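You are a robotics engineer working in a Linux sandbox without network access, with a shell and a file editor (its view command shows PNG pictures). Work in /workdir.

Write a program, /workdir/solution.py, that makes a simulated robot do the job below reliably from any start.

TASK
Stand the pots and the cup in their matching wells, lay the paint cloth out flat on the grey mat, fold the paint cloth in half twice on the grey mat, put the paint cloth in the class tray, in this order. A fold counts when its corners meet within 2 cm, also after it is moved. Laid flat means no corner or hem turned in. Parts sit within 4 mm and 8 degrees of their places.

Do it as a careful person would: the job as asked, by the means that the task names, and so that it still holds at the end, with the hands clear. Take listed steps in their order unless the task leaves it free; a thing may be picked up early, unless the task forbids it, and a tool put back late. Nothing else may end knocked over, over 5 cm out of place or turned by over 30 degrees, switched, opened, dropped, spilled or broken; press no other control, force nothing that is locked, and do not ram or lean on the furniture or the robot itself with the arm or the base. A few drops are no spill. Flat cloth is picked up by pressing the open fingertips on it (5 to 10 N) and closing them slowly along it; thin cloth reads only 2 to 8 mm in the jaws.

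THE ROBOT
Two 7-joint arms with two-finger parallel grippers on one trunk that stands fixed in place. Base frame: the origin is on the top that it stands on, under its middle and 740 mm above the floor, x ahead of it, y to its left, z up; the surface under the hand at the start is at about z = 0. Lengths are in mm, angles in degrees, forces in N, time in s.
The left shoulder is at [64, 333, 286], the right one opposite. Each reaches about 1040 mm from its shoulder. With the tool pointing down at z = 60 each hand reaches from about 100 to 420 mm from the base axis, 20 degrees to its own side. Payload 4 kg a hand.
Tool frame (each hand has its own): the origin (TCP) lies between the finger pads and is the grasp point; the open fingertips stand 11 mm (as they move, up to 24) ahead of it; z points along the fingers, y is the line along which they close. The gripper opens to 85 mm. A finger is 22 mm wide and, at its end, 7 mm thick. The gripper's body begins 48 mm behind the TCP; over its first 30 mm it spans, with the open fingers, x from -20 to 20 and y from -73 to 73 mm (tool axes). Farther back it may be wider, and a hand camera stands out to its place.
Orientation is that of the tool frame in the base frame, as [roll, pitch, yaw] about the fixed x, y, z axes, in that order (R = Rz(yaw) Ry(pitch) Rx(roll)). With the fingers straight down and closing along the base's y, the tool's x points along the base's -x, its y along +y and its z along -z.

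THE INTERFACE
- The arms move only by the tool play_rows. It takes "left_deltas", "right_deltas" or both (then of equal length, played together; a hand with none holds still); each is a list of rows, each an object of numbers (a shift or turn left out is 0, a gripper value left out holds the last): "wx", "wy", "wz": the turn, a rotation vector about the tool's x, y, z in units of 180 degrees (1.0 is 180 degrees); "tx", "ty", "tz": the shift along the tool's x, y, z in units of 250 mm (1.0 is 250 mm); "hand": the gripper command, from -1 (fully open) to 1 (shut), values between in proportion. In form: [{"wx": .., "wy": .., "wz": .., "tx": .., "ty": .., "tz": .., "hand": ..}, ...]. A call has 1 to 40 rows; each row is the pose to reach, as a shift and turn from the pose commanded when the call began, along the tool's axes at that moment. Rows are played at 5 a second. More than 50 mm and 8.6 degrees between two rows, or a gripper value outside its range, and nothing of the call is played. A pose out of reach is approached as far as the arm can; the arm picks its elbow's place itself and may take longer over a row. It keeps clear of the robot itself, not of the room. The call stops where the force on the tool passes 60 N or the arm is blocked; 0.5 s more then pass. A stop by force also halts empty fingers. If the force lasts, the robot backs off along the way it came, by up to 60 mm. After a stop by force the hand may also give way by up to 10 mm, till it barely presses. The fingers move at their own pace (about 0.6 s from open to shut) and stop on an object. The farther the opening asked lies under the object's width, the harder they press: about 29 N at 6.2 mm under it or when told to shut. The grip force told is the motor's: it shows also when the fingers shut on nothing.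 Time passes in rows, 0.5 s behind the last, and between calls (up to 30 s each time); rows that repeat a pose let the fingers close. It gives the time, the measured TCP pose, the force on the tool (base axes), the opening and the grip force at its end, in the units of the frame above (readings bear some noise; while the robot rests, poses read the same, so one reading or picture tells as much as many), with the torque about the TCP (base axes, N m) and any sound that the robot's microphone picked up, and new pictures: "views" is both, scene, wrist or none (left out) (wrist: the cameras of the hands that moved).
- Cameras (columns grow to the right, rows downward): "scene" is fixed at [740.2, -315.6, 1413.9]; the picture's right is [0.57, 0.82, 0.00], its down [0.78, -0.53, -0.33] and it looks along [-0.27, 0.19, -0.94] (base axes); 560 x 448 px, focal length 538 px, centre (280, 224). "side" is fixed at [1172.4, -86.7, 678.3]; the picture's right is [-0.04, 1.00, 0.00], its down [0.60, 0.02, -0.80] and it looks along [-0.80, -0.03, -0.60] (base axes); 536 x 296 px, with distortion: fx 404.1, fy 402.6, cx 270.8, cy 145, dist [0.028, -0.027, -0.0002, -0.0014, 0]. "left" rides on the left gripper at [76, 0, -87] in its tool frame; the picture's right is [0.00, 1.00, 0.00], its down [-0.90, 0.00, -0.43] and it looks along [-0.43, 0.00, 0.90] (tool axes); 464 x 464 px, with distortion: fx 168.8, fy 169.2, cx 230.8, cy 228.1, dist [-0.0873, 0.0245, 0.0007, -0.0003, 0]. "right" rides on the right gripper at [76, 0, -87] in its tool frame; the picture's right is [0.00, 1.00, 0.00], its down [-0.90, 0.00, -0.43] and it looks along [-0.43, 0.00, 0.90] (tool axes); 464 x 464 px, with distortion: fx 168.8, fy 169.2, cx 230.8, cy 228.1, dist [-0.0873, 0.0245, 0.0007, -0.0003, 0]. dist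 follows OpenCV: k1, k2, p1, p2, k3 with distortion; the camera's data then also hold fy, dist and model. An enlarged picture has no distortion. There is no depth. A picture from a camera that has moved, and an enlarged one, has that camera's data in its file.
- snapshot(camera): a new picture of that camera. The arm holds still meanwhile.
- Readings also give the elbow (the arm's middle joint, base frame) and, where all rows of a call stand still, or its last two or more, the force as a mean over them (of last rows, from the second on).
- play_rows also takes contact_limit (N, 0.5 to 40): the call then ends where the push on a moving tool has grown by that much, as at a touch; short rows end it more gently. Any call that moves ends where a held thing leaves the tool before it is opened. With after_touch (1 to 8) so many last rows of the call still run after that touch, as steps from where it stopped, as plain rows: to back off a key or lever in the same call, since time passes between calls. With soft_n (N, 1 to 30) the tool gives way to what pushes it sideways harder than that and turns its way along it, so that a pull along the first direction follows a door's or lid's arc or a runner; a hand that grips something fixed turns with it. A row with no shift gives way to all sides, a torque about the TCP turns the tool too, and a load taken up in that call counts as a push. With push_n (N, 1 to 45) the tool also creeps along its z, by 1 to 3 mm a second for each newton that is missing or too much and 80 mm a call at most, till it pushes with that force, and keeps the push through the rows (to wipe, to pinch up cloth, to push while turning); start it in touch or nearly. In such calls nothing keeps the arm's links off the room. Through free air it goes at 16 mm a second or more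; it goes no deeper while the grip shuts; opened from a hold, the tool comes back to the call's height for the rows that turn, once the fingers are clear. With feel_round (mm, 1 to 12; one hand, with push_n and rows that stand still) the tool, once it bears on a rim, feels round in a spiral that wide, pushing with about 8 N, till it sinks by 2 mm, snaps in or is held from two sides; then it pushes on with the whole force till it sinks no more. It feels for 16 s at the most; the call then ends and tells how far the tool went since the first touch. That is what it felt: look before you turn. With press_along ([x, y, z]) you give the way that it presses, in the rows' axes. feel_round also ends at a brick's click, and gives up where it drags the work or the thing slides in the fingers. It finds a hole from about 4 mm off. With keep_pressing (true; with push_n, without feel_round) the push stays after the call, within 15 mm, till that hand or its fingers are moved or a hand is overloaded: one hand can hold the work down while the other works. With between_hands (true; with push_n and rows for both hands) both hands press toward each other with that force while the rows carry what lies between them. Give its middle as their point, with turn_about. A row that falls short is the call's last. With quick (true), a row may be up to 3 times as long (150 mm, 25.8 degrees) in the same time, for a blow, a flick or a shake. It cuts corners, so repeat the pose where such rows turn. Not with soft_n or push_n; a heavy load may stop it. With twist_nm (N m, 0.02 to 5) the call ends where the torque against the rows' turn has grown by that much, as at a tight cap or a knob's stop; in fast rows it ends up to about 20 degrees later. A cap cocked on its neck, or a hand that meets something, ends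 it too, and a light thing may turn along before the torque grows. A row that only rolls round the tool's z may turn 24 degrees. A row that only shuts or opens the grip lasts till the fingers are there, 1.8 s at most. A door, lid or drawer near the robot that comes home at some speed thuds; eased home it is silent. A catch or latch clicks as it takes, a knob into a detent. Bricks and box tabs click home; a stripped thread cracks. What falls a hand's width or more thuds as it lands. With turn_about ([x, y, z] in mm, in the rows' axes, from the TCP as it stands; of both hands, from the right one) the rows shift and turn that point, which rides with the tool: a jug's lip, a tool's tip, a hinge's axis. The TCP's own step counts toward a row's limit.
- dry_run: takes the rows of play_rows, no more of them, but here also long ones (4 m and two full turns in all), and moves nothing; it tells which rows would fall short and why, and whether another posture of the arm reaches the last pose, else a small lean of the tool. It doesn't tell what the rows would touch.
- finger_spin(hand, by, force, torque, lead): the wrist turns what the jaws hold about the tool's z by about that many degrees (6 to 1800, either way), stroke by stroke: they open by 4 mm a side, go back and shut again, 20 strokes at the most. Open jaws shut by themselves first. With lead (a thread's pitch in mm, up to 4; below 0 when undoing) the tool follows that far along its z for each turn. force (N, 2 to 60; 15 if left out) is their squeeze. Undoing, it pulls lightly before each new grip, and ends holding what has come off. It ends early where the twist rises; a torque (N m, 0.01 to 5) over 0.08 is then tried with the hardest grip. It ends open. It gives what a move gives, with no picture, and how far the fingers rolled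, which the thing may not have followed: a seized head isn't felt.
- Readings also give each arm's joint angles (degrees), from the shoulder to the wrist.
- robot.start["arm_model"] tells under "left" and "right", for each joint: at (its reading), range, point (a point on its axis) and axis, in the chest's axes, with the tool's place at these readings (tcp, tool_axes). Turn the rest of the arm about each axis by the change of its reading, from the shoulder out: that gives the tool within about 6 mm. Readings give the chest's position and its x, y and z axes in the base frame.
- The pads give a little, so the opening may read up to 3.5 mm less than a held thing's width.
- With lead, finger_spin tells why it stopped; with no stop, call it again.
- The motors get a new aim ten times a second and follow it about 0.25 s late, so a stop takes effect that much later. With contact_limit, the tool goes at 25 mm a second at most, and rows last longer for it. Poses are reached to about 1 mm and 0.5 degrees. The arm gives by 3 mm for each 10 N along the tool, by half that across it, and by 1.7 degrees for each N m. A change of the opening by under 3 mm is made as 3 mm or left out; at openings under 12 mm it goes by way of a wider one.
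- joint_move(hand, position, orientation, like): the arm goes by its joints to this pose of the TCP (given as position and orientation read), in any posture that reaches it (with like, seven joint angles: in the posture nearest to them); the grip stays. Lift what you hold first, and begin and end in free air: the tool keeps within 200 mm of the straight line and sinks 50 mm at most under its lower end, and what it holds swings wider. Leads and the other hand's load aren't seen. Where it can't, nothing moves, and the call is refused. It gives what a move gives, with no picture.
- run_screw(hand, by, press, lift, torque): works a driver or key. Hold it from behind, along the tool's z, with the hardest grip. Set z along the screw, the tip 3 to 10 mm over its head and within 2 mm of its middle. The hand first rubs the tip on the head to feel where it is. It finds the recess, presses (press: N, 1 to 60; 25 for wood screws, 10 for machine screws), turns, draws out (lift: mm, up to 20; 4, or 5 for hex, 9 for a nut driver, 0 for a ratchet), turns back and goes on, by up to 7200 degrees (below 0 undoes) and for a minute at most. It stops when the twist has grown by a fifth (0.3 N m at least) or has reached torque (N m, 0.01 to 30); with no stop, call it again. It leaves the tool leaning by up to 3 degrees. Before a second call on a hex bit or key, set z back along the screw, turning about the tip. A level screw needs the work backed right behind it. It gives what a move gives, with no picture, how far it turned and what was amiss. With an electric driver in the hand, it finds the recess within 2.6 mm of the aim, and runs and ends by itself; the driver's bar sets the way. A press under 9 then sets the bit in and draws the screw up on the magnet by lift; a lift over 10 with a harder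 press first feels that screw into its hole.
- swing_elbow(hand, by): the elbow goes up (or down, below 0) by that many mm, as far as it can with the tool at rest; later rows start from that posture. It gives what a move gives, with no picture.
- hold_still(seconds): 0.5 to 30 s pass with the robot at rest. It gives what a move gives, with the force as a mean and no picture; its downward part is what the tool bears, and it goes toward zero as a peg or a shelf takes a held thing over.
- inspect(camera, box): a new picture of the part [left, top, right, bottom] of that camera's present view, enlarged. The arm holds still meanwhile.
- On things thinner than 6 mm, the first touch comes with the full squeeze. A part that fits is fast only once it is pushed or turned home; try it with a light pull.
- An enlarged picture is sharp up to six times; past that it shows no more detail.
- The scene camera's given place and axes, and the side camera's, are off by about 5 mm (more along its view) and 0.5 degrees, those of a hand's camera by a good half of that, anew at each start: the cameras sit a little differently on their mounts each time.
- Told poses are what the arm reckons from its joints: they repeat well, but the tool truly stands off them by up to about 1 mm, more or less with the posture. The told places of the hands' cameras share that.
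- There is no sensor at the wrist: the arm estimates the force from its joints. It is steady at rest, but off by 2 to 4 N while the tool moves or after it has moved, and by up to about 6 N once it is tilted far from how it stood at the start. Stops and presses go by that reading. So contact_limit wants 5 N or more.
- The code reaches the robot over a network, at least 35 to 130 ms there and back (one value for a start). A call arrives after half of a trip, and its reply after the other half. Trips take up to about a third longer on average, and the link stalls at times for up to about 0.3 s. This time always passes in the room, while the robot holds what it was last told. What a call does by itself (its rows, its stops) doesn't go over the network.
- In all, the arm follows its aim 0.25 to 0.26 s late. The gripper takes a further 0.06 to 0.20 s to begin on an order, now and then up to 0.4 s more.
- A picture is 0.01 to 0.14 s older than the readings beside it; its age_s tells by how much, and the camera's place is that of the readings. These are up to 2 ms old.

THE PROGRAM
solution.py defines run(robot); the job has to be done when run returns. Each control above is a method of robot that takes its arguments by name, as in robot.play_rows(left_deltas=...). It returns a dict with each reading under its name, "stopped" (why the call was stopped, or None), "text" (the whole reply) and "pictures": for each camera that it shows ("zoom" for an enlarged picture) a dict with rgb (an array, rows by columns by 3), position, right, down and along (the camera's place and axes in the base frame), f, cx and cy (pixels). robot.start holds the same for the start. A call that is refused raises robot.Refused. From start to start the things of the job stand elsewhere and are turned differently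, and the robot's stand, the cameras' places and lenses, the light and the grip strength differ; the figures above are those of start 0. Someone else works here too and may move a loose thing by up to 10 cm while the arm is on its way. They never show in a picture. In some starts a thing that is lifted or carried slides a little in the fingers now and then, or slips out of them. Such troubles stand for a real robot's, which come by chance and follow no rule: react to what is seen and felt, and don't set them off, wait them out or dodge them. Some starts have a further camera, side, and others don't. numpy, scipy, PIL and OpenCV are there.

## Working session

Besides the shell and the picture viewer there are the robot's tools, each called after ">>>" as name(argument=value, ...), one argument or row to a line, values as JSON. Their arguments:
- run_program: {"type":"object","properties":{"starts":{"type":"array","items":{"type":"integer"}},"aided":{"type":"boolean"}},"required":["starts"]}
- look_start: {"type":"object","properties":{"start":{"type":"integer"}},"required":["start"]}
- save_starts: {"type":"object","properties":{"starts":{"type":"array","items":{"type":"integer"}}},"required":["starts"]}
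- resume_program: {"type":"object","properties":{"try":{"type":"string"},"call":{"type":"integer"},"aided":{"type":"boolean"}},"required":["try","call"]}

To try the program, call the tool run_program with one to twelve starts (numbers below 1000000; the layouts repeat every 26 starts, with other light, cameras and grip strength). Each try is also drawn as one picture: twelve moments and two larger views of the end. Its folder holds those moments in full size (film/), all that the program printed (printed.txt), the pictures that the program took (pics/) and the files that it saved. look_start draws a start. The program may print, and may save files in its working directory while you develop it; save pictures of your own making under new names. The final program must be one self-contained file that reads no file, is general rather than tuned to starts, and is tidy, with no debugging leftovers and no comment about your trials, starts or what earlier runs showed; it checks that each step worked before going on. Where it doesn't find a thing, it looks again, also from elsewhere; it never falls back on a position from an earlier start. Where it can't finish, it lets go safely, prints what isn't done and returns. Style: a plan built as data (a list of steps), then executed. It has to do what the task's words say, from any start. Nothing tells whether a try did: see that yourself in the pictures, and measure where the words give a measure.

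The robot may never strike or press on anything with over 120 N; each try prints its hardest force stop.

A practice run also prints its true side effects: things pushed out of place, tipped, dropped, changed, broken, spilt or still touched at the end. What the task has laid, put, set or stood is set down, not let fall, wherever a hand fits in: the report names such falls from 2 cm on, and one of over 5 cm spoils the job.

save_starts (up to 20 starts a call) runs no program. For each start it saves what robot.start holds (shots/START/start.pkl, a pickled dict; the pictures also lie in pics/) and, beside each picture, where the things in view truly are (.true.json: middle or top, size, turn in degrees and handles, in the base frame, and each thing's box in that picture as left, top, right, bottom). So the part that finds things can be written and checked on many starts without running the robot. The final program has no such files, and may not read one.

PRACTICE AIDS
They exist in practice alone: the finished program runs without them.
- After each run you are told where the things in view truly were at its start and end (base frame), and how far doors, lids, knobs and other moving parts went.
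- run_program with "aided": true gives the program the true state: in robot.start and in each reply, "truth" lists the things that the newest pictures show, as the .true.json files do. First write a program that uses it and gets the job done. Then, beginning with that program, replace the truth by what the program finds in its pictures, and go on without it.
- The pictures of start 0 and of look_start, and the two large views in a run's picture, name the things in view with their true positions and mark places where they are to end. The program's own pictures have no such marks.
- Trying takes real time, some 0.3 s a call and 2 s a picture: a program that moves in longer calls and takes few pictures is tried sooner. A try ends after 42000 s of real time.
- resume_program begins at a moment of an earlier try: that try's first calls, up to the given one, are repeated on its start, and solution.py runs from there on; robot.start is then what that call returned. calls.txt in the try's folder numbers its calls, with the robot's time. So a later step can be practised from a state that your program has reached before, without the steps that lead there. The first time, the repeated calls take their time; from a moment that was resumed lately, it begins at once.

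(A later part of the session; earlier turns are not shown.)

```bash
cd /workdir; cat src/c_rigid.py src/x_lab.py; cat t20.py l.sh mt.py st.py fake.py
```

```text
Vessel = collections.namedtuple("Vessel", "name paint foot rim height profile mouth squeeze")
Lie = collections.namedtuple("Lie", "centre axis score")
POTS = [Vessel(paint + " pot", paint, 13.6, 14.7, 44.0, ((0.79, 0.80), (13.6, 14.7)), 0.0, 6.5)
        for paint in ("black", "blue", "red", "yellow", "white")]
CUP = Vessel("cup", "green", 18.0, 22.3, 60.0, ((0.0, 1.0), (18.0, 22.3)), 20.0, 4.8)
VESSELS = [CUP] + POTS
UP = np.array([0.0, 0.0, 1.0])
TABLE = ((-100.0, -640.0), (720.0, 540.0))


class Tray:
    """The class tray. Its own axes: u from the wells to the open part, v along the wells."""

    TOP, FLOOR = 20.0, 6.0
    DOTS = np.array([(-68.0, -51.8 + 38.0 * k) for k in range(5)])
    POT_WELLS = DOTS - (24.0, 0.0)
    CUP_WELL = np.array([-90.0, -93.4])
    BAY, BAY_SIZE = np.array([27.0, 0.0]), np.array([174.0, 234.0])

    def __init__(self, centre, yaw, paints):
        self.centre, self.yaw, self.paints = np.array(centre, float), float(yaw), list(paints)

    @property
    def axes(self):
        return np.array([along(self.yaw), along(self.yaw + 90)])

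    def place(self, uv):
        return self.centre + np.asarray(uv, float) @ self.axes

    def local(self, xy):
        return (np.asarray(xy, float)[..., :2] - self.centre) @ self.axes.T

    def holds(self, xy, margin=0.0):
        """Whether these places all lie in the tray's open part."""
        return bool((np.abs(self.local(xy) - self.BAY) < self.BAY_SIZE / 2 + margin).all())

    def well(self, vessel):
        return self.place(self.CUP_WELL if vessel is CUP else self.POT_WELLS[self.paints.index(vessel.paint)])

    def dots(self):
        return np.column_stack([self.place(self.DOTS), np.full(5, self.TOP)])


def find_tray(views):
    """The tray by its row of five painted wells and the dots beside them, or None."""
    grid = Grid((150, -700), (700, 0), 3.0)
    paints = [pot.paint for pot in POTS]
    wells, dots = {}, {}
    for paint in paints:
        wells[paint] = np.zeros(grid.x.shape, np.float32)
        dots[paint] = np.zeros(grid.x.shape, np.float32)
        for view in views:
            seen = view.paints[paint] * view.clear
            floor = view.sample(seen, grid.points(Tray.FLOOR + 2))
            top = view.sample(seen, grid.points(Tray.TOP))
            wells[paint] += np.maximum(grid.ring_mean(floor, 9) - 2 * grid.ring_mean(floor, 26, 20), 0)
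            dots[paint] += np.maximum(grid.ring_mean(top, 3.1) - 2 * grid.ring_mean(top, 12, 8), 0)
    best = (0.0, None)
    for yaw in np.arange(-45.0, 45.1, 2.5):
        axes = Tray((0, 0), yaw, paints).axes
        middle = Tray.POT_WELLS[2]

        def moved(image, uv):
            return ndimage.shift(image, -np.round((uv - middle) @ axes / grid.step), order=0)

        marks = np.array([[np.sqrt(moved(wells[p], well) + moved(dots[p], dot)) for p in paints]
                          for well, dot in zip(Tray.POT_WELLS, Tray.DOTS)])
        place, score = grid.peak(marks.max(axis=1).sum(axis=0))
        if score > best[0]:
            row, column = np.round(grid.cell(place)).astype(int)
            fit = marks[:, :, row, column]
            order = optimize.linear_sum_assignment(-fit)[1]
            if np.sort(fit[range(5), order])[1] > 0.35:
                best = (score, Tray(place - middle @ axes, yaw, [paints[k] for k in order]))
    return best[1]


def vessel_map(view, vessel, grid):
    """How well this vessel, standing at each place of the grid, matches the view."""
    seen = view.paints[vessel.paint] * view.clear
    top = view.sample(seen, grid.points(vessel.height))
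    body = view.sample(seen, grid.points(vessel.height / 2))
    inside = 0.75 * grid.ring_mean(top, vessel.rim - 2) + 0.25 * grid.ring_mean(body, vessel.foot - 4)
    beside = grid.ring_mean(top, vessel.rim + 12, vessel.rim + 4)
    sides = grid.ring_mean(body, vessel.rim + 30, vessel.rim + 20)
    sides += grid.ring_mean(view.sample(view.paints["teal"], grid.points(vessel.height)), 60, 20)
    return np.maximum(inside - 0.4 * beside - 1.5 * np.maximum(beside - 0.3, 0) - 2 * np.maximum(sides - 0.15, 0), 0)


def find_vessel(views, vessel, grid, barred):
    """The likeliest place of a standing vessel outside the barred circles, and how sure that is."""
    maps = [ndimage.maximum_filter(vessel_map(view, vessel, grid), 3) for view in views]
    looks = sum(view.sample(view.clear, grid.points(vessel.height)) for view in views)
    score = (np.max(maps, axis=0) + sum(maps)) / (1 + np.maximum(looks, 1))
    for x, y, radius in barred:
        score[np.hypot(grid.x - x, grid.y - y) < radius] = 0
    return grid.peak(cv2.blur(score, (3, 3)))


def find_dots(view, tray, reach):
    """The pixels of those of the tray's dots that show near where they are expected."""
    found = {}
    for k, (dot, paint) in enumerate(zip(tray.dots(), tray.paints)):
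        grid = Grid.around(dot, reach + 14, 0.5)
        points = grid.points(Tray.TOP)
        seen = view.sample(view.paints[paint] * view.clear, points)
        score = grid.ring_mean(seen, 3.0) - grid.ring_mean(seen, 8.0, 6.0)
        place, sure = grid.peak(score * (np.hypot(grid.x - dot[0], grid.y - dot[1]) < reach))
        if sure < 0.6:
            continue
        colour = view.sample(view.rgb, points)
        for _ in range(2):
            distance = np.hypot(grid.x - place[0], grid.y - place[1])
            wood = np.median(colour[(distance > 5.8) & (distance < 7.0)], axis=0)
            tint = np.median(colour[distance < 2.5], axis=0) - wood
            weight = ramp((colour - wood) @ tint / (tint @ tint), 0.25, 0.75) * (distance < 6.5)
            place = np.array([(weight * grid.x).sum(), (weight * grid.y).sum()]) / max(weight.sum(), 1e-6)
        if 35 < weight.sum() * grid.step ** 2 < 85:
            found[k] = view.pixels(at(place, Tray.TOP))
    return found


def fit_tray(tray, sightings, with_mount):
    """The tray that fits the dots seen, the camera's error on its mount, and the worst miss in pixels."""
    def parts(x):
        return Tray(x[:2], x[2], tray.paints), (x[3:] if with_mount else np.zeros(6))

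    def misses(x):
        fitted, error = parts(x)
        return np.concatenate([view.remounted(error).pixels(fitted.dots()[k]) - pixel
                               for view, dots in sightings for k, pixel in dots.items()])

    def cost(x):
        return np.concatenate([misses(x) / 0.25, parts(x)[1] / (3.0, 3.0, 3.0, 0.3, 0.3, 0.3)])

    x = optimize.least_squares(cost, [*tray.centre, tray.yaw] + [0.0] * 6 * with_mount, loss="soft_l1").x
    return *parts(x), float(np.abs(misses(x)).max())


def outline(view, vessel, centres, axes):
    """The pixels round the vessel for each of many poses, and which of them are in sight."""
    def rows(values):
        return np.broadcast_to(values, (len(centres), np.shape(values)[-1]))

    toward = view.position - centres
    level = (toward * axes).sum(axis=1, keepdims=True)
    distance = np.linalg.norm(toward - level * axes, axis=1, keepdims=True) + 1e-6
    front = (toward - level * axes) / distance
    level = level + vessel.height / 2
    ratio = (vessel.foot + (vessel.rim - vessel.foot) * level / vessel.height) / distance
    side = np.arccos(np.clip(ratio, -1, 1))
    up, sweep = np.linspace(0.03, 0.97, 14), np.linspace(0.03, 0.97, 16)
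    radius = np.interp(up, *vessel.profile)
    top_end = np.where(level > vessel.height, 2 * np.pi - side, -side)
    foot_end = np.where(level < 0, side - 2 * np.pi, side)
    parts = [(side + 0 * up, radius, up, ratio < 1),
             (side + (top_end - side) * sweep, vessel.rim + 0 * sweep, 1 + 0 * sweep, (ratio < 1) | (level > 0)),
             (-side + 0 * up, radius[::-1], up[::-1], ratio < 1),
             (-side + (foot_end + side) * sweep, vessel.foot + 0 * sweep, 0 * sweep, (ratio < 1) | (level < 0))]
    if vessel.mouth:
        parts.append((np.linspace(0, 6.0, 22), np.full(22, vessel.mouth), np.ones(22), level > vessel.height + 10))
    curves = []
    for angle, reach, share, shown in parts:
        angle, reach, share = (rows(values)[..., None] for values in (angle, reach, share))
        points = (centres[:, None] + (share - 0.5) * vessel.height * axes[:, None]
                  + reach * (np.cos(angle) * front[:, None] + np.sin(angle) * np.cross(axes, front)[:, None]))
        curves.append((view.pixels(points), shown))
    return curves


def agreement(view, vessel, centres, axes, width):
    """How well the vessel's outline lies on edges of the view, with its paint inside, in each pose."""
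    def read(image, pixels):
        pixels = pixels.astype(np.float32)
        return cv2.remap(image, pixels[..., 0], pixels[..., 1], cv2.INTER_LINEAR, borderValue=0)

    middle = view.pixels(centres)[:, None]
    paint, total, length = view.paints[vessel.paint], 0.0, 0.0
    for number, (pixels, shown) in enumerate(outline(view, vessel, centres, axes)):
        step = np.gradient(pixels, axis=1)
        size = np.linalg.norm(step, axis=2) + 1e-6
        normal = step[..., ::-1] * (1, -1) / size[..., None]
        normal *= width * np.sign((normal * (pixels - middle)).sum(axis=2, keepdims=True))
        inner, outer = pixels - normal, pixels + normal
        value = np.sqrt(np.linalg.norm(read(view.shade, inner) - read(view.shade, outer), axis=2))
        if number < 4:
            value += 0.25 * (read(paint, inner) + read(paint, (pixels + middle) / 2) - 2 * read(paint, pixels + 2 * normal))
        weight = size * shown
        total += (weight * np.where(read(view.clear, pixels) > 0.99, value, 0.45)).sum(axis=1)
        length += weight.sum(axis=1)
    return total / length


def fit_vessel(views, vessel, centre, axis, spread, rounds=9):
    """The centre and axis that agree best with the views, near the given ones, and that agreement.

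    spread tells how far to search: level, in height, and in the axis' direction."""
    chance = np.random.default_rng(0)
    for scale in 0.62 ** np.arange(rounds):
        centres = centre + chance.normal(size=(240, 3)) * (spread[0], spread[0], spread[1]) * scale
        axes = axis + chance.normal(size=(240, 3)) * spread[2] * scale
        axes /= np.linalg.norm(axes, axis=1, keepdims=True)
        score = np.mean([agreement(view, vessel, centres, axes, max(1.0, 3.5 * scale)) for view in views], axis=0)
        best = np.argsort(-score)[:8]
        centre, axis = centres[best].mean(axis=0), unit(axes[best].mean(axis=0))
    return Lie(centre, axis, float(score[best[0]]))


def lid_step(views, lie):
    """How much more a pot's outline steps out at the end its axis points to than at the other."""
    places = np.concatenate([first + np.arange(5.0) for first in (-19.5, -8.0, 4.0, 15.5)])
    shifts, radii = np.meshgrid(places, np.arange(10.5, 17.5, 0.2))
    steps = []
    for view, sign in itertools.product(views, (-1, 1)):
        toward = view.position - lie.centre
        front = toward - (toward @ lie.axis) * lie.axis
        if norm(front) > 45:
            out = unit(sign * np.cross(lie.axis, unit(front)) + unit(front) * 14.0 / norm(front))
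            shade = view.sample(view.shade, lie.centre + shifts[..., None] * lie.axis + radii[..., None] * out)
            edges = np.linalg.norm(np.gradient(shade, axis=0), axis=2).reshape(len(radii), 4, -1).mean(axis=2)
            found = radii[np.argmax(edges, axis=0), 0]
            steps += [found[3] - found[2], found[1] - found[0]]
    return float(np.sum([step for step in steps if abs(step) < 2]))


def fit_any_lie(views, vessel, near):
    """The pose of a vessel that may stand, lean or lie, from close views from several sides."""
    grid = Grid.around(near, 70, 2.0)

    def blob(z):
        seen = [view.sample(view.paints[vessel.paint] * view.clear, grid.points(z)) for view in views]
        place, score = grid.peak(sum(grid.ring_mean(s, vessel.rim + 3) - grid.ring_mean(s, 50, 38) for s in seen))
        return score, at(place, z)

    centre = max(map(blob, range(16, 90, 6)), key=lambda found: found[0])[1]
    ways = [UP, -UP] + [unit(at(along(a), rise)) for a in range(0, 360, 45) for rise in (0.0, 1.0)]
    starts = [(centre, way) for way in ways] + [(centre - vessel.height / 3 * UP, UP)]
    fits = sorted((fit_vessel(views, vessel, *start, (8, 8, 0.25), 6) for start in starts), key=lambda fit: -fit.score)
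    best = max((fit_vessel(views, vessel, fit.centre, sign * fit.axis, (1.5, 2, 0.08), 7)
                for fit in fits[:3] for sign in (1, -1)), key=lambda fit: fit.score)
    if not vessel.mouth and lid_step(views, best) < (0 if abs(best.axis[2]) < 0.9 else -1.5 * best.axis[2]):
        best = fit_vessel(views, vessel, best.centre, -best.axis, (1, 1, 0.05), 6)
    return best
import os, re
def closeup(W, hand, target, offset, name, z=130, r=32):
    g = W.rig
    pose = camera_over(hand, target[:2] + np.array(offset), z)
    W.hands.go(W.hands.approach({hand: pose}), rest=1, views='wrist')
    v = g.view(hand); px = v.pixels([target + r * np.array(d) for d in ((1,0,0),(-1,0,0),(0,1,0),(0,-1,0),(0,0,1),(0,0,-.3))])
    c = (px.min(0) + px.max(0)) / 2; h = max((px.max(0) - px.min(0)).max() / 2, 30)
    box = np.clip([c - h, c + h], 0, 464).round().astype(int).ravel().tolist()
    z = g.call('inspect', camera=hand, box=box)['pictures']['zoom']
    cv2.imwrite(name + '.png', np.asarray(z['rgb'])[..., ::-1])
def lens(W, tag):
    r = W.rig.call('snapshot', camera='scene'); t = thing(r, 'paint cloth')
    if not t: return log(tag, 'no truth')
    C = np.array(t[0]['own_corners']); W.C = C
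    log('LENS', tag, short_truth(W.rig, r), [round(norm(C[i] - C[(i + 1) % 4])) for i in range(4)])

def aimed(hand, target, direction, dist):
    best = None
    for tilt, head, yaw in itertools.product((0, 20, 35, 50, 65), range(0, 360, 30), range(0, 360, 30)):
        pose = Pose((0, 0, 0), yaw, tilt * along(head))
        pose = wound(hand, pose.but(p=target - dist * direction - pose.axes @ CAMERA_ON_TOOL))
        local = pose.axes.T @ direction
        off = math.degrees(math.acos(np.clip(local @ unit([0.0, 0, 1.0]), -1, 1)))
        if off < 30 and easy(hand, pose) and tip_of(pose)[2] > 50:
            cost = off + 0.3 * tilt + 0.1 * abs(pose.yaw - azimuth(hand, pose) - 180)
            if best is None or cost < best[0]: best = cost, pose
def shot(W, hand, target, name, r=40):
    g = W.rig; v = g.view(hand); px = v.pixels([target + r * np.array(d) for d in np.vstack([np.eye(3), -np.eye(3)])])
    c = v.pixels([target])[0]; h = max((px.max(0) - px.min(0)).max() / 2, 30)
    box = np.clip([c - h, c + h], 0, 464).round().astype(int).ravel().tolist()
    z = g.call('inspect', camera=hand, box=box)['pictures']['zoom']
    cv2.imwrite(name + '.png', np.asarray(z['rgb'])[..., ::-1])
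def rub(W, hand, pts, yaw, press=2.0, turn=0, speed=30, gap=0, lift=30):
    g, H = W.rig, W.hands
    base = wound(hand, tip_pose(at(pts[0], 0), yaw, (0, 0)))
    P = lambda xy, z, t=0: pressed(base.but(p=base.p + at(np.array(xy) - pts[0], z), yaw=base.yaw + t), gap, 0)
    if norm(g.pose(hand).p - base.p) > 150: H.go(H.approach({hand: P(pts[0], 25)}), gap=gap)
    else: H.go({hand: [g.pose(hand).but(z=max(g.pose(hand).p[2], P(pts[0], 25).p[2])), P(pts[0], 25)]}, gap=gap)
    g.move({hand: [P(pts[0], 6)]}, speed=100, gap=gap)
    g.move({hand: [P(pts[0], -press)] + [P(q, -press, turn) for q in pts[1:]]}, speed=speed, pressing=True, gap=gap)
    log('   F', g.now[hand + '_ft_force'])
    if lift: g.move({hand: [P(pts[-1], 5, turn), P(pts[-1], lift, turn)]}, speed=60)
def grab(W, hand, xy, across, gap=44, up=20, away=(0, 0)):
    g, H = W.rig, W.hands
    p = Pinch(xy, across, gap)
    plan = H.plan([Move(0, {hand: p}, {hand: [(at(xy, up), 0), (at(xy + away, 3), 0)]})])
    try:
        H.pinch(plan); H.carry(plan, 0, speed=80)
    except Mishap as m: log('MISHAP', m)
    H.release([hand])
def arch(W, hand, corner, d, s, g0, g1, drag, name, press=2.0):
    g, H = W.rig, W.hands
    xy = corner + s * d
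    base = wound(hand, tip_pose(at(xy, 0), heading(d), (0, 0)))
    P = lambda gap, fwd, depth: pressed(base.shifted(at(fwd * d, 0)), gap, depth)
    if norm(g.pose(hand).p - base.p) > 150: H.go(H.approach({hand: P(g0, 0, -25)}), gap=g0)
    else: H.go({hand: [g.pose(hand).but(z=max(g.pose(hand).p[2], P(g0, 0, -25).p[2])), P(g0, 0, -25)]}, gap=g0)
    steps = [(g0, 0, -12), (g0, 0, -5), (g0, 0, -1), (g0, 0, press)] + [(x, 0, press) for x in np.linspace(g0, g1, 6)] + [(g1, 0, press)] * 2
    g.play({hand: [(P(*st), st[0]) for st in steps]}, pressing=True, views='wrist')
    log('LENS arch', short_truth(g), g.now[hand + '_ft_force']); shot(W, hand, at(corner + 20 * d, 10), name, 45)
    steps = [(g1 + (g0 - g1) * k / 10, drag * k / 10, press) for k in range(1, 11)] + [(g0, drag, press)] * 2 + [(g0, drag, -5), (g0, drag, -20)]
    g.play({hand: [(P(*st), st[0]) for st in steps]})
import sys, os, numpy as np
sys.path.insert(0,'/workdir'); import solution as S; from fake import Fake
N=int(sys.argv[1]); os.makedirs(f'/tmp/{N:03d}_start7',exist_ok=True); os.chdir(f'/tmp/{N:03d}_start7')
S.log=lambda *a: print(*a) if not str(a[0]).startswith('     .') else None
f=Fake(7,S)
for h,p in (('right',(400,0,330)),('left',(400,540,330))):
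    f.yaw[h]=150; f._set(h,np.array(p),S.Pose(p,150).axes)
f.start=dict(f.st)
S.pics=lambda g,tag,*a,**k: print('PIC',tag,{h:(S.tip_of(g.pose(h)).round().tolist(),round(g.pose(h).yaw),g.pose(h).lean.round().tolist()) for h in S.HANDS},S.arms_room(g.pose('left'),g.pose('right')))
S.peek=lambda W,tag,*a: S.pics(W.rig,tag)
S.Rig.gap=lambda s,h: 4.0
def corners(g): g.C=np.array([[516.0,276.0,5.0],[517.0,-119.0,4.0],[515.0,-122.0,3.0],[515.0,274.0,1.0]]); return g.C
S.corners=corners
def shows(W,*a): W.quad=np.array([[438,195],[438,59],[633,59],[633,195]],float)
S.ClothWork.shows_fold=shows
S.run(f)
#!/bin/sh
for r in "$@"; do echo "== $r"; grep -hv "^     \.\|^       !\|dry:" runs/${r}_start*/log.txt | cut -c1-210 | sed 's/, /,/g'; done
"""mt.py RUN_startS cols size pattern... -> v/a.png"""
import sys,glob,cv2,numpy as np,dev
d=sys.argv[1]; cols=int(sys.argv[2]); sz=int(sys.argv[3]); ims=[]
for p in sys.argv[4:]:
    for f in sorted(glob.glob(f'runs/{d}/x{p}.png')):
        im=cv2.imread(f)[...,::-1]; s=sz/max(im.shape[:2]); im=cv2.resize(im,None,fx=s,fy=s,interpolation=cv2.INTER_AREA)
        cv2.putText(im,(f.split('/')[1].split('start')[1]+' ' if '*' in d else '')+f.split('/')[-1][1:-4],(2,11),0,0.4,(255,255,0),1); ims.append(im)
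dev.save('a.png',dev.tiles(ims,cols))
"""one-line-per-event summary: st.py RUN [starts]"""
import sys,re,glob
run=sys.argv[1]
for d in sorted(glob.glob(f'runs/{run}_start*'),key=lambda d:int(d.split('start')[1])):
    s=d.split('start')[1]
    if sys.argv[2:] and s not in sys.argv[2:]: continue
    out=[]
    for l in open(d+'/log.txt'):
        l=l.strip().replace('np.float64','')
        if l.startswith('DONE find the grey'): out.append('pots@%d'%float(l.split()[-1]))
        elif l.startswith('SIGHT'): out.append('#'+l.split()[1]) if '-n' in sys.argv[0] else None; k=l.split()[1]
        elif l.startswith('PINCH'): out.append('p'+'/'.join(h[0].upper()+g for h,g in re.findall(r"'(\w+)': \(([\d.]+)",l)))
        elif l.startswith('SPAN'): out.append('S'+re.search(r' (\d+) ',l)[1])
        elif l.startswith('MISHAP'): out.append('!'+('noway' if 'no way' in l else 'lost' if 'left the' in l else l[7:27]))
        elif l.startswith('FLAT'): out.append(f'\n   FLAT#{k}@%d'%float(l.split()[1]))
        elif l.startswith('FOLDED'):
            e=[round(float(x)) for x in re.search(r'\[(.*?)\]',l)[1].split()]
            if min(e)>-40: out.append(f'F#{k}{e}'.replace(' ','')+(l.split('TRUE')[1].replace(' ','') if 'TRUE' in l else ''))
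        elif l.startswith('SETBACK'): out.append('SETBACK\n  ')
        elif l.startswith('DONE put'): out.append('TRAY-OK')
        elif l.startswith(('TROUBLE','END')) or 'Error' in l: out.append(l[:60])
    print(s+':',' '.join(out))
"""kinematic stand-in for the robot (no physics)"""
import numpy as np, dev, copy
from scipy.spatial.transform import Rotation as Ro
class Fake:
    class Refused(Exception): pass
    def __init__(s, i, S):
        s.S=S; s.start=dev.shot(i); s.st={k:v for k,v in s.start.items() if k not in('pictures','arm_model')}; s.st['stopped']=None; s.st['text']=''
        s.yaw={h:S.Rig(s).pose(h).yaw for h in S.HANDS}; s.worst=99
    def _set(s,h,p,R):
        S=s.S; s.st[h+'_position']=[round(float(v),2) for v in p]; s.st[h+'_orientation']=list(Ro.from_matrix(R).as_euler('xyz',degrees=True))
        up=-R[:,2]; pose=S.Pose(p,0,S.unit(up[:2])*np.degrees(np.arccos(min(up[2],1)))); y=S.heading((pose.axes@S.FINGERS_DOWN).T@-R[:,0])
        s.yaw[h]+=S.wrap(y-s.yaw[h]); j,sp=S.posture(h,pose.but(yaw=s.yaw[h]))
        if sp<0: print('   !! out of reach',h,np.round(p),round(s.yaw[h]),pose.lean.round(),round(sp),None if j is None else np.round(j))
        if j: s.st[h+'_joint angles']=j
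    def play_rows(s,**k):
        for h in s.S.HANDS:
            rows=k.get(h+'_deltas')
            if not rows: continue
            p=np.array(s.st[h+'_position']); R=Ro.from_euler('xyz',s.st[h+'_orientation'],degrees=True).as_matrix(); lp,lR=p,R
            for r in rows:
                q=p+R@np.array([r['tx'],r['ty'],r['tz']])*250; Q=R@Ro.from_rotvec(np.array([r['wx'],r['wy'],r['wz']])*np.pi).as_matrix()
                if np.linalg.norm(q-lp)>50.01 or np.degrees(Ro.from_matrix(lR.T@Q).magnitude())>8.61: print('   !! row too long',np.linalg.norm(q-lp),np.degrees(Ro.from_matrix(lR.T@Q).magnitude()))
                s._set(h,q,Q); lp,lR=q,Q
                if 'hand' in r: s.st[h+'_finger_gap']=max((1-r['hand'])*42.5,2.0)
            n=len(rows)
        s.st['t']=round(s.st['t']+n*0.2+0.6,1)
        return dict(s.st)
    def joint_move(s,hand,position,orientation,like):
        s.yaw[hand]=s.S.wound(hand,s.S.Pose(position,orientation[2]+180)).yaw
        s._set(hand,np.array(position),Ro.from_euler('xyz',orientation,degrees=True).as_matrix()); return dict(s.st)
    def dry_run(s,**k): return {'text':'ok'}
    def inspect(s,**k): return {}
    def snapshot(s,**k): return {}
```

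```bash
cd /workdir; ./l.sh 043 044 | grep -v "^PIC\|plan" ; grep -h -B3 "^CYCLE 3" runs/037_start*/log.txt | grep "SIGHT\|CYCLE" | cut -c1-150 | sed 's/, /,/g'
```

```text
== 043
VARIANT {'drag': 34,'dy': 3}
HEM [[378.8,80.2],[516.8,80.2]] true [[516.0,276.0,5.0],[517.0,-119.0,4.0],[515.0,-122.0,3.0],[515.0,274.0,1.0]]
PINCH {'right': (3.9,7,np.float64(3.1))}
PINCH {'left': (4.5,2,-4.5)}
SIGHT 1 right 391.1 ('[[620,78,1],[629,74,8],[631,74,7],[631,69,1]]',0.26) [(1,4,1,1.0,1.0),(3,133,-1,0.99,1.0)]
FOLDED excess [1.1 7.1 6.6 7.7] 0.267 1.001 TRUE (10,5,14)
TWICE True [[429.0,71.0],[435.0,-66.0],[637.0,-66.0],[632.0,77.0]] 14
END 391.1 657
== 044
VARIANT {'drag': 46,'dy': -3,'hover': 7,'hover2': 12}
HEM [[378.8,74.2],[516.8,74.2]] true [[516.0,276.0,5.0],[517.0,-119.0,4.0],[515.0,-122.0,3.0],[515.0,274.0,1.0]]
PINCH {'right': (3.9,6,np.float64(2.4))}
PINCH {'left': (5.7,-3,-12)}
SIGHT 1 right 377.8 ('[[610,87,1],[620,87,7],[622,86,6],[624,77,1]]',0.26) [(1,2,1,1.0,1.0),(3,128,-1,1.0,1.0)]
FOLDED excess [3.7 7.3 5.  9.2] 0.269 1.001 TRUE (10,9,17)
TWICE True [[419.0,72.0],[434.0,-66.0],[637.0,-52.0],[623.0,88.0]] 17
END 377.8 619
SIGHT 20 right 776.6 ('[[486,-196,12],[477,-196,12],[461,-205,9],[478,-201,10]]',0.23) [(0,134,-1,0.79,1.0)]
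CYCLE 3 corner 3.6 33 -> 27 [[8,-10],[7,0],[-15,14],[-1,-4]] [[10,4],[2,4],[-14,-6],[2,-2]]
SIGHT 12 right 506.4 ('[[437,-234,18],[420,-257,24],[434,-224,23],[437,-225,19]]',0.26) [(3,135,-1,0.68,1.0)]
CYCLE 3 edge 3.5 31 -> 37 [[4,-2],[-19,8],[6,-1],[8,-6]] [[5,1],[-12,-22],[2,11],[5,10]]
SIGHT 20 right 1012.3 ('[[465,-209,12],[476,-210,13],[425,-273,21],[456,-221,14]]',0.31) [(2,7,1,0.58,1.0)]
CYCLE 3 s42 2.8 55 -> 81 [[17,-9],[12,-18],[-27,20],[-3,6]] [[10,19],[20,18],[-30,-45],[0,7]]
SIGHT 13 right 505.6 ('[[410,-363,7],[415,-363,9],[398,-388,7],[442,-364,7]]',0.25) []
CYCLE 3 edge 4.3 22 -> 50 [[6,-2],[6,-6],[-12,7],[0,0]] [[-6,6],[-1,6],[-18,-18],[26,6]]
SIGHT 24 right 778.0 ('[[520,-169,31],[514,-164,27],[416,-243,34],[438,-251,27]]',0.28) [(1,6,1,0.66,1.0)]
CYCLE 3 edge 2.9 137 -> 128 [[30,-57],[30,-54],[-24,69],[-36,42]] [[48,38],[42,43],[-56,-36],[-34,-44]]
SIGHT 16 right 601.6 ('[[484,-197,25],[502,-209,12],[427,-240,22],[466,-198,8]]',0.23) []
CYCLE 3 corner 3.6 90 -> 82 [[22,-6],[19,-26],[-51,31],[11,1]] [[14,14],[32,2],[-43,-29],[-4,13]]
SIGHT 23 right 738.4 ('[[534,-200,13],[539,-197,14],[445,-214,10],[443,-226,10]]',0.24) []
CYCLE 3 corner 10.0 103 -> 100 [[20,-34],[18,-50],[-18,38],[-22,46]] [[44,9],[49,12],[-45,-5],[-47,-17]]
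SIGHT 12 right 465.3 ('[[489,-270,7],[468,-298,13],[482,-260,21],[461,-260,7]]',0.25) []
CYCLE 3 hard 3.3 57 -> 41 [[8,13],[-39,3],[13,-17],[18,2]] [[14,2],[-7,-26],[7,12],[-14,12]]
```

```bash
cd /workdir; cat src/d_pots.py
```

```text
CAMERA_ON_TOOL = np.array([76.0, 0.0, -87.0])
PARK = {"left": Pose((400, 540, 330), 150), "right": Pose((460, -470, 330), 110)}
REST = Pose((420, -250, 250), 180)
ROBOT_POSTS = np.array([(0, 0, 48, 50), (52, -11, 15, 105), (52, 11, 15, 105), (25, 0, 28, 105), (-10, 0, 28, 200),
                        (-50, 0, 32, 400), (-100, 0, 50, 900), (60, -330, 58, 340), (60, 330, 58, 340)], float)
SURVEY_LOOKS = [[((400, -330), 90), ((290, -130), 130)],
                [((520, -150), 90), ((360, -430), 60), ((230, -30), 170)],
                [((560, -400), 120), ((400, 50), 120), ((300, -200), 200)]]
TILTS = (0, -4, 4, *range(-56, -7, 8), *range(8, 57, 8))


def other(hand):
    return HANDS[hand == "left"]


def look_pose(hand, target, height, yaw):
    """The pose in which the hand's camera stands straight over a place."""
    pose = Pose((0, 0, 0), yaw)
    return wound(hand, pose.but(p=at(target, height) - pose.axes @ CAMERA_ON_TOOL))


def tool_pose(hand, point, yaw, tilt, depth):
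    """The pose with a point this far ahead of the TCP, tilted about the line along which the jaws close."""
    pose = Pose((0, 0, 0), yaw, tilt * along(yaw))
    return wound(hand, pose.but(p=point - depth * pose.axes[:, 2]))


@functools.lru_cache
def hand_balls(gap):
    """Balls (x, y, z, radius in the tool frame) that cover the open hand and the wrist."""
    balls = [(0, 0, -68, 21), (76, 0, -87, 25), (40, 0, -100, 25), (0, 0, -112, 38), (0, 0, -145, 46),
             (0, 0, -190, 50), (60, 0, -170, 35), (0, 0, -250, 50), (0, 0, -310, 60)]
    for side in (-1, 1):
        balls += [(x, side * (gap / 2 + 3.5), z, 4) for x in (-8, 0, 8) for z in (20, 12)]
        balls += [(0, side * (gap / 2 + 6), -2, 12), (0, side * (gap / 2 + 16), -32, 18)]
        balls += [(0, side * y, -68, 21) for y in (25, 48)]
    return np.array(balls, float)


def clearance(pose, gap, posts):
    """The least room between the hand and upright posts (x, y, radius, top)."""
    balls = hand_balls(gap)
    centres = pose.p + balls[:, :3] @ pose.axes.T
    beside = np.hypot(centres[:, :1] - posts[:, 0], centres[:, 1:2] - posts[:, 1]) - posts[:, 2]
    above = centres[:, 2:] - posts[:, 3]
    distance = np.where((beside > 0) | (above > 0), np.hypot(np.maximum(beside, 0), np.maximum(above, 0)),
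                        np.maximum(beside, above))
    return float((distance - balls[:, 3:]).min(initial=1000.0))


def cloth_posts(views):
    """Upright posts that fill the heap of cloth."""
    grid = Grid(*TABLE, 4.0)
    seen = [view.sample(view.clear, grid.points()) for view in views]
    tops = np.zeros(grid.x.shape)
    for z in (5, 20, 35):
        cloth = [view.sample(np.maximum(view.paints["beige"], view.paints["red"]), grid.points(z)) for view in views]
        likely = np.min([1 - shown * (1 - share) for shown, share in zip(seen, cloth)], axis=0) * np.max(seen, axis=0)
        labels, _ = ndimage.label(ndimage.binary_opening(cv2.blur(likely, (3, 3)) > 0.4, np.ones((3, 3))))
        tops[labels == 1 + np.argmax(np.bincount(labels.ravel(), minlength=2)[1:])] = z + 10
    tops = np.maximum(tops, np.minimum(80, 8 * ndimage.distance_transform_edt(tops > 0)))
    keep = (tops > 0) & (np.indices(tops.shape) % 2 == 0).all(axis=0)
    return np.column_stack([grid.x[keep], grid.y[keep], np.full(keep.sum(), 7.0), tops[keep]])


class Hold:
    """How a vessel sits in a hand: at which of its heights, how far ahead of the TCP, and at what tilt."""

    def __init__(self, hand, vessel, lie, yaw, tilt, slope, depth):
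        self.hand, self.vessel, self.tilt, self.slope, self.depth = hand, vessel, tilt, slope, depth
        self.level = vessel.height / 2 if slope else vessel.height - 14
        self.hang = math.hypot(vessel.height / 2, vessel.rim) if slope else self.level
        self.width = 2 * float(np.interp((self.level + 11) / vessel.height, *vessel.profile))
        self.open = round(2 * vessel.rim + 16)
        self.point = lie.centre + (self.level - vessel.height / 2) * lie.axis
        self.grasp = tool_pose(hand, self.point, yaw, tilt, depth)

    def pose(self, point, yaw, slope):
        """The hand's pose that has the held point there, with the vessel at that slope."""
        return tool_pose(self.hand, point, yaw, self.tilt - self.slope + slope, self.depth)


Goal = collections.namedtuple("Goal", "point yaw slope in_well")


class PotWork:
    """Stands the pots and the cup in their wells."""

    def __init__(self, rig):
        self.rig = rig
        self.tray = None
        self.lies = {}
        self.stood = set()
        self.upset = set()
        self.ruled_out = collections.defaultdict(list)
        self.cloth = np.zeros((0, 4))

    def way_to(self, hand, pose):
        """A way for the hand that stays above everything on the table."""
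        here = self.rig.pose(hand)
        if norm((pose.p - here.p)[:2]) < 15 and abs(pose.yaw - here.yaw) < 15:
            return [pose]
        lifted = here.but(z=max(here.p[2], 115))
        return [lifted] + swing(hand, lifted, pose.but(z=max(pose.p[2], 115))) + [pose]

    def look(self, hand, pose, gap=None):
        self.rig.move({hand: self.way_to(hand, pose)}, gap=gap, rest=1, views="wrist")
        return self.rig.view(hand)

    def park(self, hand):
        if norm(self.rig.pose(hand).p - PARK[hand].p) > 30:
            self.rig.move({hand: self.way_to(hand, PARK[hand])})

    def barred(self, vessel):
        """Circles in which the vessel isn't looked for from afar."""
        wells = [(*self.tray.well(v), 36) for v in VESSELS if v is vessel or vessel not in self.upset]
        heap = [post[:3] for post in self.cloth if post[3] > 40 and vessel not in self.upset]
        return wells + heap + [post[:3] for post in ROBOT_POSTS] + self.ruled_out[vessel]

    def survey(self, looks):
        """Looks over the table from above and notes where the vessels and the cloth are."""
        rig, views = self.rig, []
        for target, yaw in looks:
            here = {hand: rig.pose(hand) for hand in HANDS}
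            goal = {"right": look_pose("right", target, 400, yaw), "left": PARK["left"]}
            rig.move({hand: [here[hand].but(z=max(here[hand].p[2], 150)), goal[hand]] for hand in HANDS},
                     gap=FULL_GAP, rest=1, views="wrist")
            views.append(rig.view("right"))
        self.cloth = cloth_posts(views)
        self.tray = self.tray or find_tray(views)
        for vessel in (set(VESSELS) - self.stood) if self.tray else ():
            place, sure = find_vessel(views, vessel, Grid(*TABLE, 3.0), self.barred(vessel))
            log("survey", vessel.name, place, round(sure, 2), true_xy(rig, vessel))  #D
            if sure > 0.35:
                self.lies[vessel] = Lie(at(place, vessel.height / 2), UP, 0.0)

    def look_at_tray(self, yaw, height, beyond=0.0):
        view = self.look("right", look_pose("right", self.tray.place(Tray.DOTS[2] + (beyond, 0)), height, yaw))
        dots = find_dots(view, self.tray, 10)
        if len(dots) < 3:
            self.tray = find_tray([view]) or self.tray
            dots = find_dots(view, self.tray, 10)
        return view, dots

    def find_wells(self):
        """Finds the tray; its marks, seen closely from several sides, also tell how the camera sits."""
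        for looks in SURVEY_LOOKS:
            self.survey(looks)
            sightings = []
            for yaw, height in ((90, 260), (90, 190), (175, 190), (260, 200)) if self.tray else ():
                view, dots = self.look_at_tray(yaw, height)
                if len(dots) >= 3:
                    sightings.append((view, dots))
                    self.tray = fit_tray(self.tray, sightings[-1:], False)[0]
            if len(sightings) >= 2:
                tray, mount, miss = fit_tray(self.tray, sightings, True)
                log("tray", tray.centre.round(2), round(tray.yaw, 2), tray.paints, mount.round(2), miss)  #D
                if miss < 2:
                    self.tray, self.rig.mount["right"] = tray, mount
                    return
            self.tray = None
        raise Trouble("the tray's wells weren't found")

    def check_tray(self):
        """Looks where the tray is now, and returns that view."""
        yaw = self.tray.yaw + (90 if self.rig.pose("right").yaw < 180 else 270)
        for height in (200, 380, 200):
            view, dots = self.look_at_tray(yaw, height, 55)
            if len(dots) >= 3 and height < 300:
                tray = fit_tray(self.tray, [(view, dots)], False)[0]
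                log("  tray check", len(dots), (tray.dots() - self.tray.dots())[[0, 4], :2].round(1).tolist())  #D
                if np.abs(tray.dots() - self.tray.dots()).max() > 0.8:
                    self.tray = tray
                break
        return view

    def tray_stays(self):
        """Whether the marks that show past the held vessel are still where they were."""
        view = self.rig.view("right")
        misses = [norm(pixel - view.pixels(self.tray.dots()[k])) for k, pixel in find_dots(view, self.tray, 10).items()]
        log("  dots", np.round(misses, 2))  #D
        return bool(misses) and np.median(misses) < 2.5

    def posts(self, but):
        """The table, the tray and the other vessels."""
        posts = [(300, 0, 2000, 0), (*self.tray.place(Tray.BAY), 135, Tray.FLOOR)]
        posts += [(*self.tray.place((u, v)), 15, Tray.TOP) for u in (-106, -90, -74) for v in np.linspace(-109, 109, 15)]
        walls = [(117, v) for v in range(-120, 121, 6)] + [(u, v) for u in range(-60, 120, 6) for v in (-120, 120)]
        posts += [(*self.tray.place(uv), 4, Tray.TOP) for uv in walls]
        for vessel, lie in self.lies.items():
            radius = vessel.rim + 1 + norm(lie.axis[:2]) * vessel.height / 3
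            posts += [(*lie.centre[:2], radius, lie.centre[2] + vessel.height / 2)] * (vessel is not but)
        posts += [(*self.tray.well(v), v.rim + 1, v.height + Tray.FLOOR) for v in self.stood - {but}]
        return np.array(posts, float)

    def holds(self, hand, vessel, lie):
        """The ways to grip the vessel that leave room for the hand, each with its cost."""
        slope = math.degrees(math.acos(np.clip(lie.axis[2], -1, 1)))
        turns = [(heading(lie.axis), slope), (heading(lie.axis) + 180, -slope)]
        if abs(lie.axis[2]) > 0.98:
            turns = [(yaw, end) for yaw in range(0, 360, 10) for end in ((0,) if slope < 90 else (180, -180))]
        posts, here, found = self.posts(vessel), self.rig.pose(hand), []
        near = self.cloth[np.linalg.norm(self.cloth[:, :2] - lie.centre[:2], axis=1) < vessel.rim + 45, :2]
        best_depth = 21 if len(near) and len(turns) > 2 else 13
        for (yaw, slope), tilt, depth in itertools.product(turns, TILTS, (13, 17, 21, 24)[:4 if len(turns) == 2 else 3]):
            hold = Hold(hand, vessel, lie, yaw, tilt, slope, depth)
            spare = posture(hand, hold.grasp)[1]
            if spare < 2 or depth == 17 and not slope:
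                continue
            room, own, soft = (clearance(hold.grasp, hold.open, some) for some in (posts, ROBOT_POSTS, self.cloth))
            fingers = hold.point[:2] + np.outer((-1, 1), hold.open / 2 * along(yaw + 90))
            on_cloth = (np.linalg.norm(near[:, None] - fingers, axis=2) < 20).sum()
            if room > 1.5 and own > -14:
                found.append((2.0 * max(14 - room, 0) * (not slope) + 1.5 * max(20 - own, 0) + 3.0 * max(8 - soft, 0)
                              + 0.5 * abs(tilt) + 0.08 * max(18 - spare, 0) ** 2 + 3.0 * abs(depth - best_depth)
                              + 3.0 * on_cloth + 0.03 * abs(hold.grasp.yaw - here.yaw), hold))
        return sorted(found, key=lambda option: option[0])

    def best_goal(self, hold, wells=True):
        """Where to take a held vessel, with the cost: its well, else upright on the mat, else lying there."""
        vessel, posts, options = hold.vessel, self.posts(hold.vessel), []
        if wells and hold.hand == "right" and not hold.slope:
            point = at(self.tray.well(vessel), Tray.FLOOR + hold.level)
            options += [(0, Goal(point, self.tray.yaw + turn, 0, True)) for turn in (90, 270)]
        for spot in (self.tray.place((u, v)) for v in (310, 390) for u in (-60, -150, 30)):
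            if all(norm(lie.centre[:2] - spot) > 90 for v, lie in self.lies.items() if v is not vessel):
                bearing = heading(spot - SHOULDER[hold.hand][:2])
                options += [(100, Goal(at(spot, hold.level), bearing + turn, 0, False)) for turn in range(30, 331, 30)]
                options += [(200, Goal(at(spot, vessel.rim), bearing + turn, math.copysign(90, hold.slope), False))
                            for turn in (90, 270) if hold.slope]
        ranked = sorted(((cost + 0.05 * abs(hold.pose(*goal[:3]).yaw - hold.grasp.yaw), goal) for cost, goal in options
                         if abs(hold.tilt - hold.slope + goal.slope) < 73), key=lambda option: option[0])
        for cost, goal in ranked:
            poses = [hold.pose(goal.point, goal.yaw, slope) for slope in (goal.slope, hold.slope)]
            if (min(posture(hold.hand, pose)[1] for pose in poses) > (6 if goal.in_well else 14)
                    and clearance(poses[0], round(hold.width + 10), posts) > 1):
                return cost, goal
        return math.inf, None

    def carry_way(self, hold, start, goal):
        """The way of a held vessel to over its goal, just clear of what stands between."""
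        hand, options = hold.hand, []
        posts = np.vstack([self.posts(hold.vessel), self.cloth])
        over = hold.pose(goal.point, goal.yaw, hold.slope)
        round_the_heap = hold.pose(at(self.tray.place((-80, 160)), 0), goal.yaw, hold.slope)
        for stops in ([start, over], [start, round_the_heap, over])[:1 + goal.in_well]:
            way = [start] + [pose for a, b in zip(stops, stops[1:]) for pose in swing(hand, a, b)]
            poses = [a.toward(b, share) for a, b in zip(way, way[1:]) for share in np.linspace(0, 1, 6)]
            line = np.array([pose.p + hold.depth * pose.axes[:, 2] for pose in poses])[:, :2]
            gaps = np.linalg.norm(line[:, None] - posts[:, :2], axis=2) - posts[:, 2] - hold.vessel.rim
            close = gaps.min(axis=0) < np.clip(np.minimum(gaps[0], gaps[-1]) - 4, 2, 20)
            z = posts[close, 3].max() + 10 + hold.hang - hold.depth * start.axes[2, 2]
            z = max(z, hold.grasp.p[2] + 12)
            while z < 200 and min(clearance(pose.but(z=z), round(hold.width), posts) for pose in poses[::2]) < 7:
                z += 10
            options.append((z + 0.15 * np.linalg.norm(np.diff(line, axis=0), axis=1).sum(), [p.but(z=z) for p in way]))
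        way = min(options, key=lambda option: option[0])[1]
        if goal.slope != hold.slope:
            high = at(goal.point, hold.hang + 10)
            way += [hold.pose(high, goal.yaw, slope) for slope in np.linspace(hold.slope, goal.slope, 5)]
        return way

    def plan(self, hand, vessel, lie):
        """A hold and a goal for which the robot finds the whole way in reach, or None."""
        holds, refused = self.holds(hand, vessel, lie), []
        while holds and len(refused) < 12:
            options = []
            for cost, hold in holds:
                if options and cost > min(option[0] for option in options):
                    break
                more, goal = self.best_goal(hold)
                options.append((cost + more, hold, goal))
            _, hold, goal = min(options, key=lambda option: option[0])
            if goal is None:
                break
            log("  try", hand, round(hold.grasp.yaw), hold.tilt, round(hold.slope), hold.depth, goal, round(_, 1))  #D
            way = self.way_to(hand, hold.grasp.shifted(50 * UP)) + [hold.grasp]
            if self.rig.reachable({hand: way + self.carry_way(hold, hold.grasp, goal) + [hold.pose(*goal[:3])]}):
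                return hold, goal
            refused.append(hold)
            if len(refused) != 2 or not self.rig.reset_elbow(hand, PARK[hand] if hand == "left" else REST):
                holds = [(cost, h) for cost, h in holds
                         if abs(h.grasp.yaw - hold.grasp.yaw) > 25 or abs(h.tilt - hold.tilt) > 10]
        return None

    def sight(self, hold, lie):
        """Hovers over a standing vessel and tells where the hand's camera sees it, or None."""
        vessel = hold.vessel
        view = self.look(hold.hand, hold.grasp.but(z=vessel.height + 50), hold.open)
        place, sure = find_vessel([view], vessel, Grid.around(lie.centre, 170, 2.0), self.barred(vessel))
        seen = fit_vessel([view], vessel, at(place, vessel.height / 2), UP, (5, 0, 0))
        log("  sight", vessel.name, round(sure, 2), seen.centre.round(1), round(seen.score, 2), true_xy(self.rig, vessel))  #D
        return seen if sure > 0.4 and seen.score > (0.75 if norm(seen.centre - lie.centre) < 30 else 0.5) else None

    def examine(self, vessel, near):
        """Looks at a vessel closely from three sides; returns how it lies, or None."""
        hand, views = "right", []
        posts, target = np.vstack([self.posts(vessel), self.cloth, ROBOT_POSTS]), at(near, 25)
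        poses = [tool_pose(hand, target, yaw, tilt, depth) for yaw in range(0, 360, 20)
                 for tilt in range(-40, 41, 10) for depth in (85, 130)]
        poses = [pose for pose in poses if posture(hand, pose)[1] > 10 and clearance(pose, FULL_GAP, posts) > 20]
        for _ in range(9):
            def merit(pose):
                camera = pose.p + pose.axes @ CAMERA_ON_TOOL - target
                apart = min((norm(unit(camera) - unit(view.position - target)) for view in views), default=0.0)
                return (min(apart, 0.7) + 0.5 * min(unit(camera)[2], 0.85) - norm(camera) / 400
                        - norm(pose.lean) / 300 - abs(pose.yaw - self.rig.pose(hand).yaw) / 1200)

            if len(views) == 3 or not poses:
                break
            pose = max(poses, key=merit)
            poses = [p for p in poses if abs(p.yaw - pose.yaw) > 25 or norm(p.lean - pose.lean) > 15]
            if self.rig.reachable({hand: self.way_to(hand, pose)}):
                views.append(self.look(hand, pose, FULL_GAP))
        lie = fit_any_lie(views, vessel, near) if len(views) > 1 else None
        log("  examine", vessel.name, len(views), lie, true_xy(self.rig, vessel))  #D
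        return lie if lie and lie.score > 0.72 else None

    def lower(self, hand, pose):
        """Goes down to a pose or to the first touch; returns how high above the pose that was."""
        for _ in range(4):
            before = self.rig.now[hand + "_ft_force"][2]
            stopped = self.rig.move({hand: pose}, speed=25, contact_limit=8)
            if not stopped or self.rig.now[hand + "_ft_force"][2] > min(before + 3, 4):
                break
        return self.rig.pose(hand).p[2] - pose.p[2]

    def grip(self, hold):
        """Closes the hand on the vessel; tells whether it holds it."""
        rig, hand = self.rig, hold.hand
        rig.move({hand: self.way_to(hand, hold.grasp.shifted(32 * UP))}, gap=hold.open)
        if self.lower(hand, hold.grasp) < 4:
            rig.move({hand: hold.grasp}, gap=hold.width - hold.vessel.squeeze, rest=1)
            if self.holding(hold) and rig.gap(hand) < 2 * hold.vessel.rim + 3:
                return True
        self.let_go(hold)
        return False

    def holding(self, hold):
        return self.rig.gap(hold.hand) > hold.width - hold.vessel.squeeze + 1.8

    def let_go(self, hold):
        here = self.rig.pose(hold.hand)
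        gap = 2 * hold.vessel.rim + 10
        self.rig.play({hold.hand: [(here, gap)] * 2 + [(here.shifted(k * 15 * UP), gap) for k in (1, 2, 4)]})

    def insert(self, hold, goal):
        """Lowers the held vessel into its well; tells whether it went in."""
        rig, hand = self.rig, hold.hand
        if not self.tray_stays():
            self.check_tray()
            goal = goal._replace(point=at(self.tray.well(hold.vessel), goal.point[2]),
                                 yaw=goal.yaw + wrap(2 * (self.tray.yaw + 90 - goal.yaw)) / 2)
            rig.move({hand: self.way_to(hand, hold.pose(*goal[:3]).shifted(60 * UP))})
        floor = hold.pose(*goal[:3]).shifted(-2 * UP)
        height = self.lower(hand, floor)
        log("  insert height", round(height, 2))  #D
        if 7 < height < 32 and self.holding(hold):
            down = [float(v) for v in rig.pose(hand).axes.T @ -UP]
            rig.move({hand: rig.pose(hand)}, rest=1, push_n=10, feel_round=4, press_along=down)
            log("  felt", round(rig.pose(hand).p[2] - floor.p[2], 1))  #D
            return rig.pose(hand).p[2] - floor.p[2] < max(9, height - 10)
        return height <= 7

    def move_vessel(self, hold, goal):
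        """Takes the vessel to its goal; returns the place at which it was set down, or None."""
        rig, hand = self.rig, hold.hand
        if not self.grip(hold):
            return hold.point
        while goal:
            rig.move({hand: self.carry_way(hold, rig.pose(hand), goal)}, speed=170, rest=1, views="wrist")
            log("  over goal", goal.point.round(1), true_xy(rig, hold.vessel))  #D
            if not self.holding(hold):
                break
            if not goal.in_well:
                self.lower(hand, hold.pose(*goal[:3]).shifted(-4 * UP))
            elif not self.insert(hold, goal) and self.holding(hold):
                log("  insert failed")  #D
                rig.move({hand: rig.pose(hand).shifted(20 * UP)})
                goal = self.best_goal(hold, wells=False)[1]
                continue
            held = self.holding(hold)
            self.let_go(hold)
            return goal.point if held else None
        log("  DROPPED")  #D
        self.let_go(hold)
        return None

    def is_seated(self, vessel, view):
        """Whether the view shows the vessel upright in its well."""
        shown = vessel._replace(height=vessel.height + Tray.FLOOR - Tray.TOP, foot=vessel.foot + 1.2)
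        centre = at(self.tray.well(vessel), Tray.TOP + shown.height / 2)
        lie = fit_vessel([view], shown, centre, UP, (3, 0, 0))
        log("  seated?", vessel.name, (lie.centre - centre)[:2].round(1), round(lie.score, 2), true_xy(self.rig, vessel))  #D
        return lie.score > 0.7 and norm(lie.centre - centre) < 4

    def restand(self):
        """Looks at the wells once more, and stands again what is no longer in its own."""
        view = self.check_tray()
        self.stood = {vessel for vessel in VESSELS if self.is_seated(vessel, view)}
        for vessel in VESSELS:
            if vessel not in self.stood:
                self.lies[vessel] = Lie(at(self.tray.well(vessel), vessel.height / 2), UP, 0.0)
                self.stand(vessel)

    def locate(self, vessel, searches):
        """Searches for a vessel whose place isn't known; at last it may be at its own well."""
        self.survey(SURVEY_LOOKS[searches % len(SURVEY_LOOKS)])
        if vessel in self.upset and (vessel not in self.lies or searches % 2):
            self.lies[vessel] = Lie(at(self.tray.well(vessel), vessel.height / 2), UP, 0.0)

    def stand(self, vessel):
        searches = 0
        for _ in range(24):
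            overtime()  #D
            if vessel not in self.lies:
                self.locate(vessel, searches)
                searches += 1
                continue
            lie = noted = self.lies.pop(vessel)
            if vessel in self.upset:
                if norm(noted.centre[:2] - self.tray.centre) < 200 and self.is_seated(vessel, self.check_tray()):
                    self.stood.add(vessel)
                    log("STOOD", vessel.name, self.rig.now["t"], "empty:", [(v.paint, round(fit_vessel([self.rig.view("right")], v._replace(height=v.height - 14, foot=v.foot + 1.2), at(self.tray.well(v), 20 + (v.height - 14) / 2), UP, (3, 0, 0), 5).score, 2)) for v in VESSELS if v not in self.stood and vessel is CUP])  #D
                    return
                lie = self.examine(vessel, noted.centre)
                if lie is None:
                    self.ruled_out[vessel].append((*noted.centre[:2], 25))
                    continue
            plan = self.plan("right", vessel, lie)
            if plan is None:
                self.park("right")
                plan = self.plan("left", vessel, lie)
            if plan is None:
                self.ruled_out[vessel].append((*lie.centre[:2], 25))
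                continue
            hold, goal = plan
            if vessel not in self.upset:
                lie = self.sight(hold, noted)
                if lie is None or norm(lie.centre - noted.centre) > 15:
                    self.lies[vessel] = lie or noted
                    self.upset |= {vessel} if lie is None else set()
                    self.park("left")
                    continue
                hold = Hold(hold.hand, vessel, lie, hold.grasp.yaw, hold.tilt, 0, hold.depth)
            place = self.move_vessel(hold, goal)
            self.park("left")
            self.ruled_out[vessel].clear()
            self.upset.add(vessel)
            if place is not None:
                self.lies[vessel] = Lie(at(place, vessel.height / 2), UP, 0.0)
        raise Trouble("the %s isn't in its well" % vessel.name)
```

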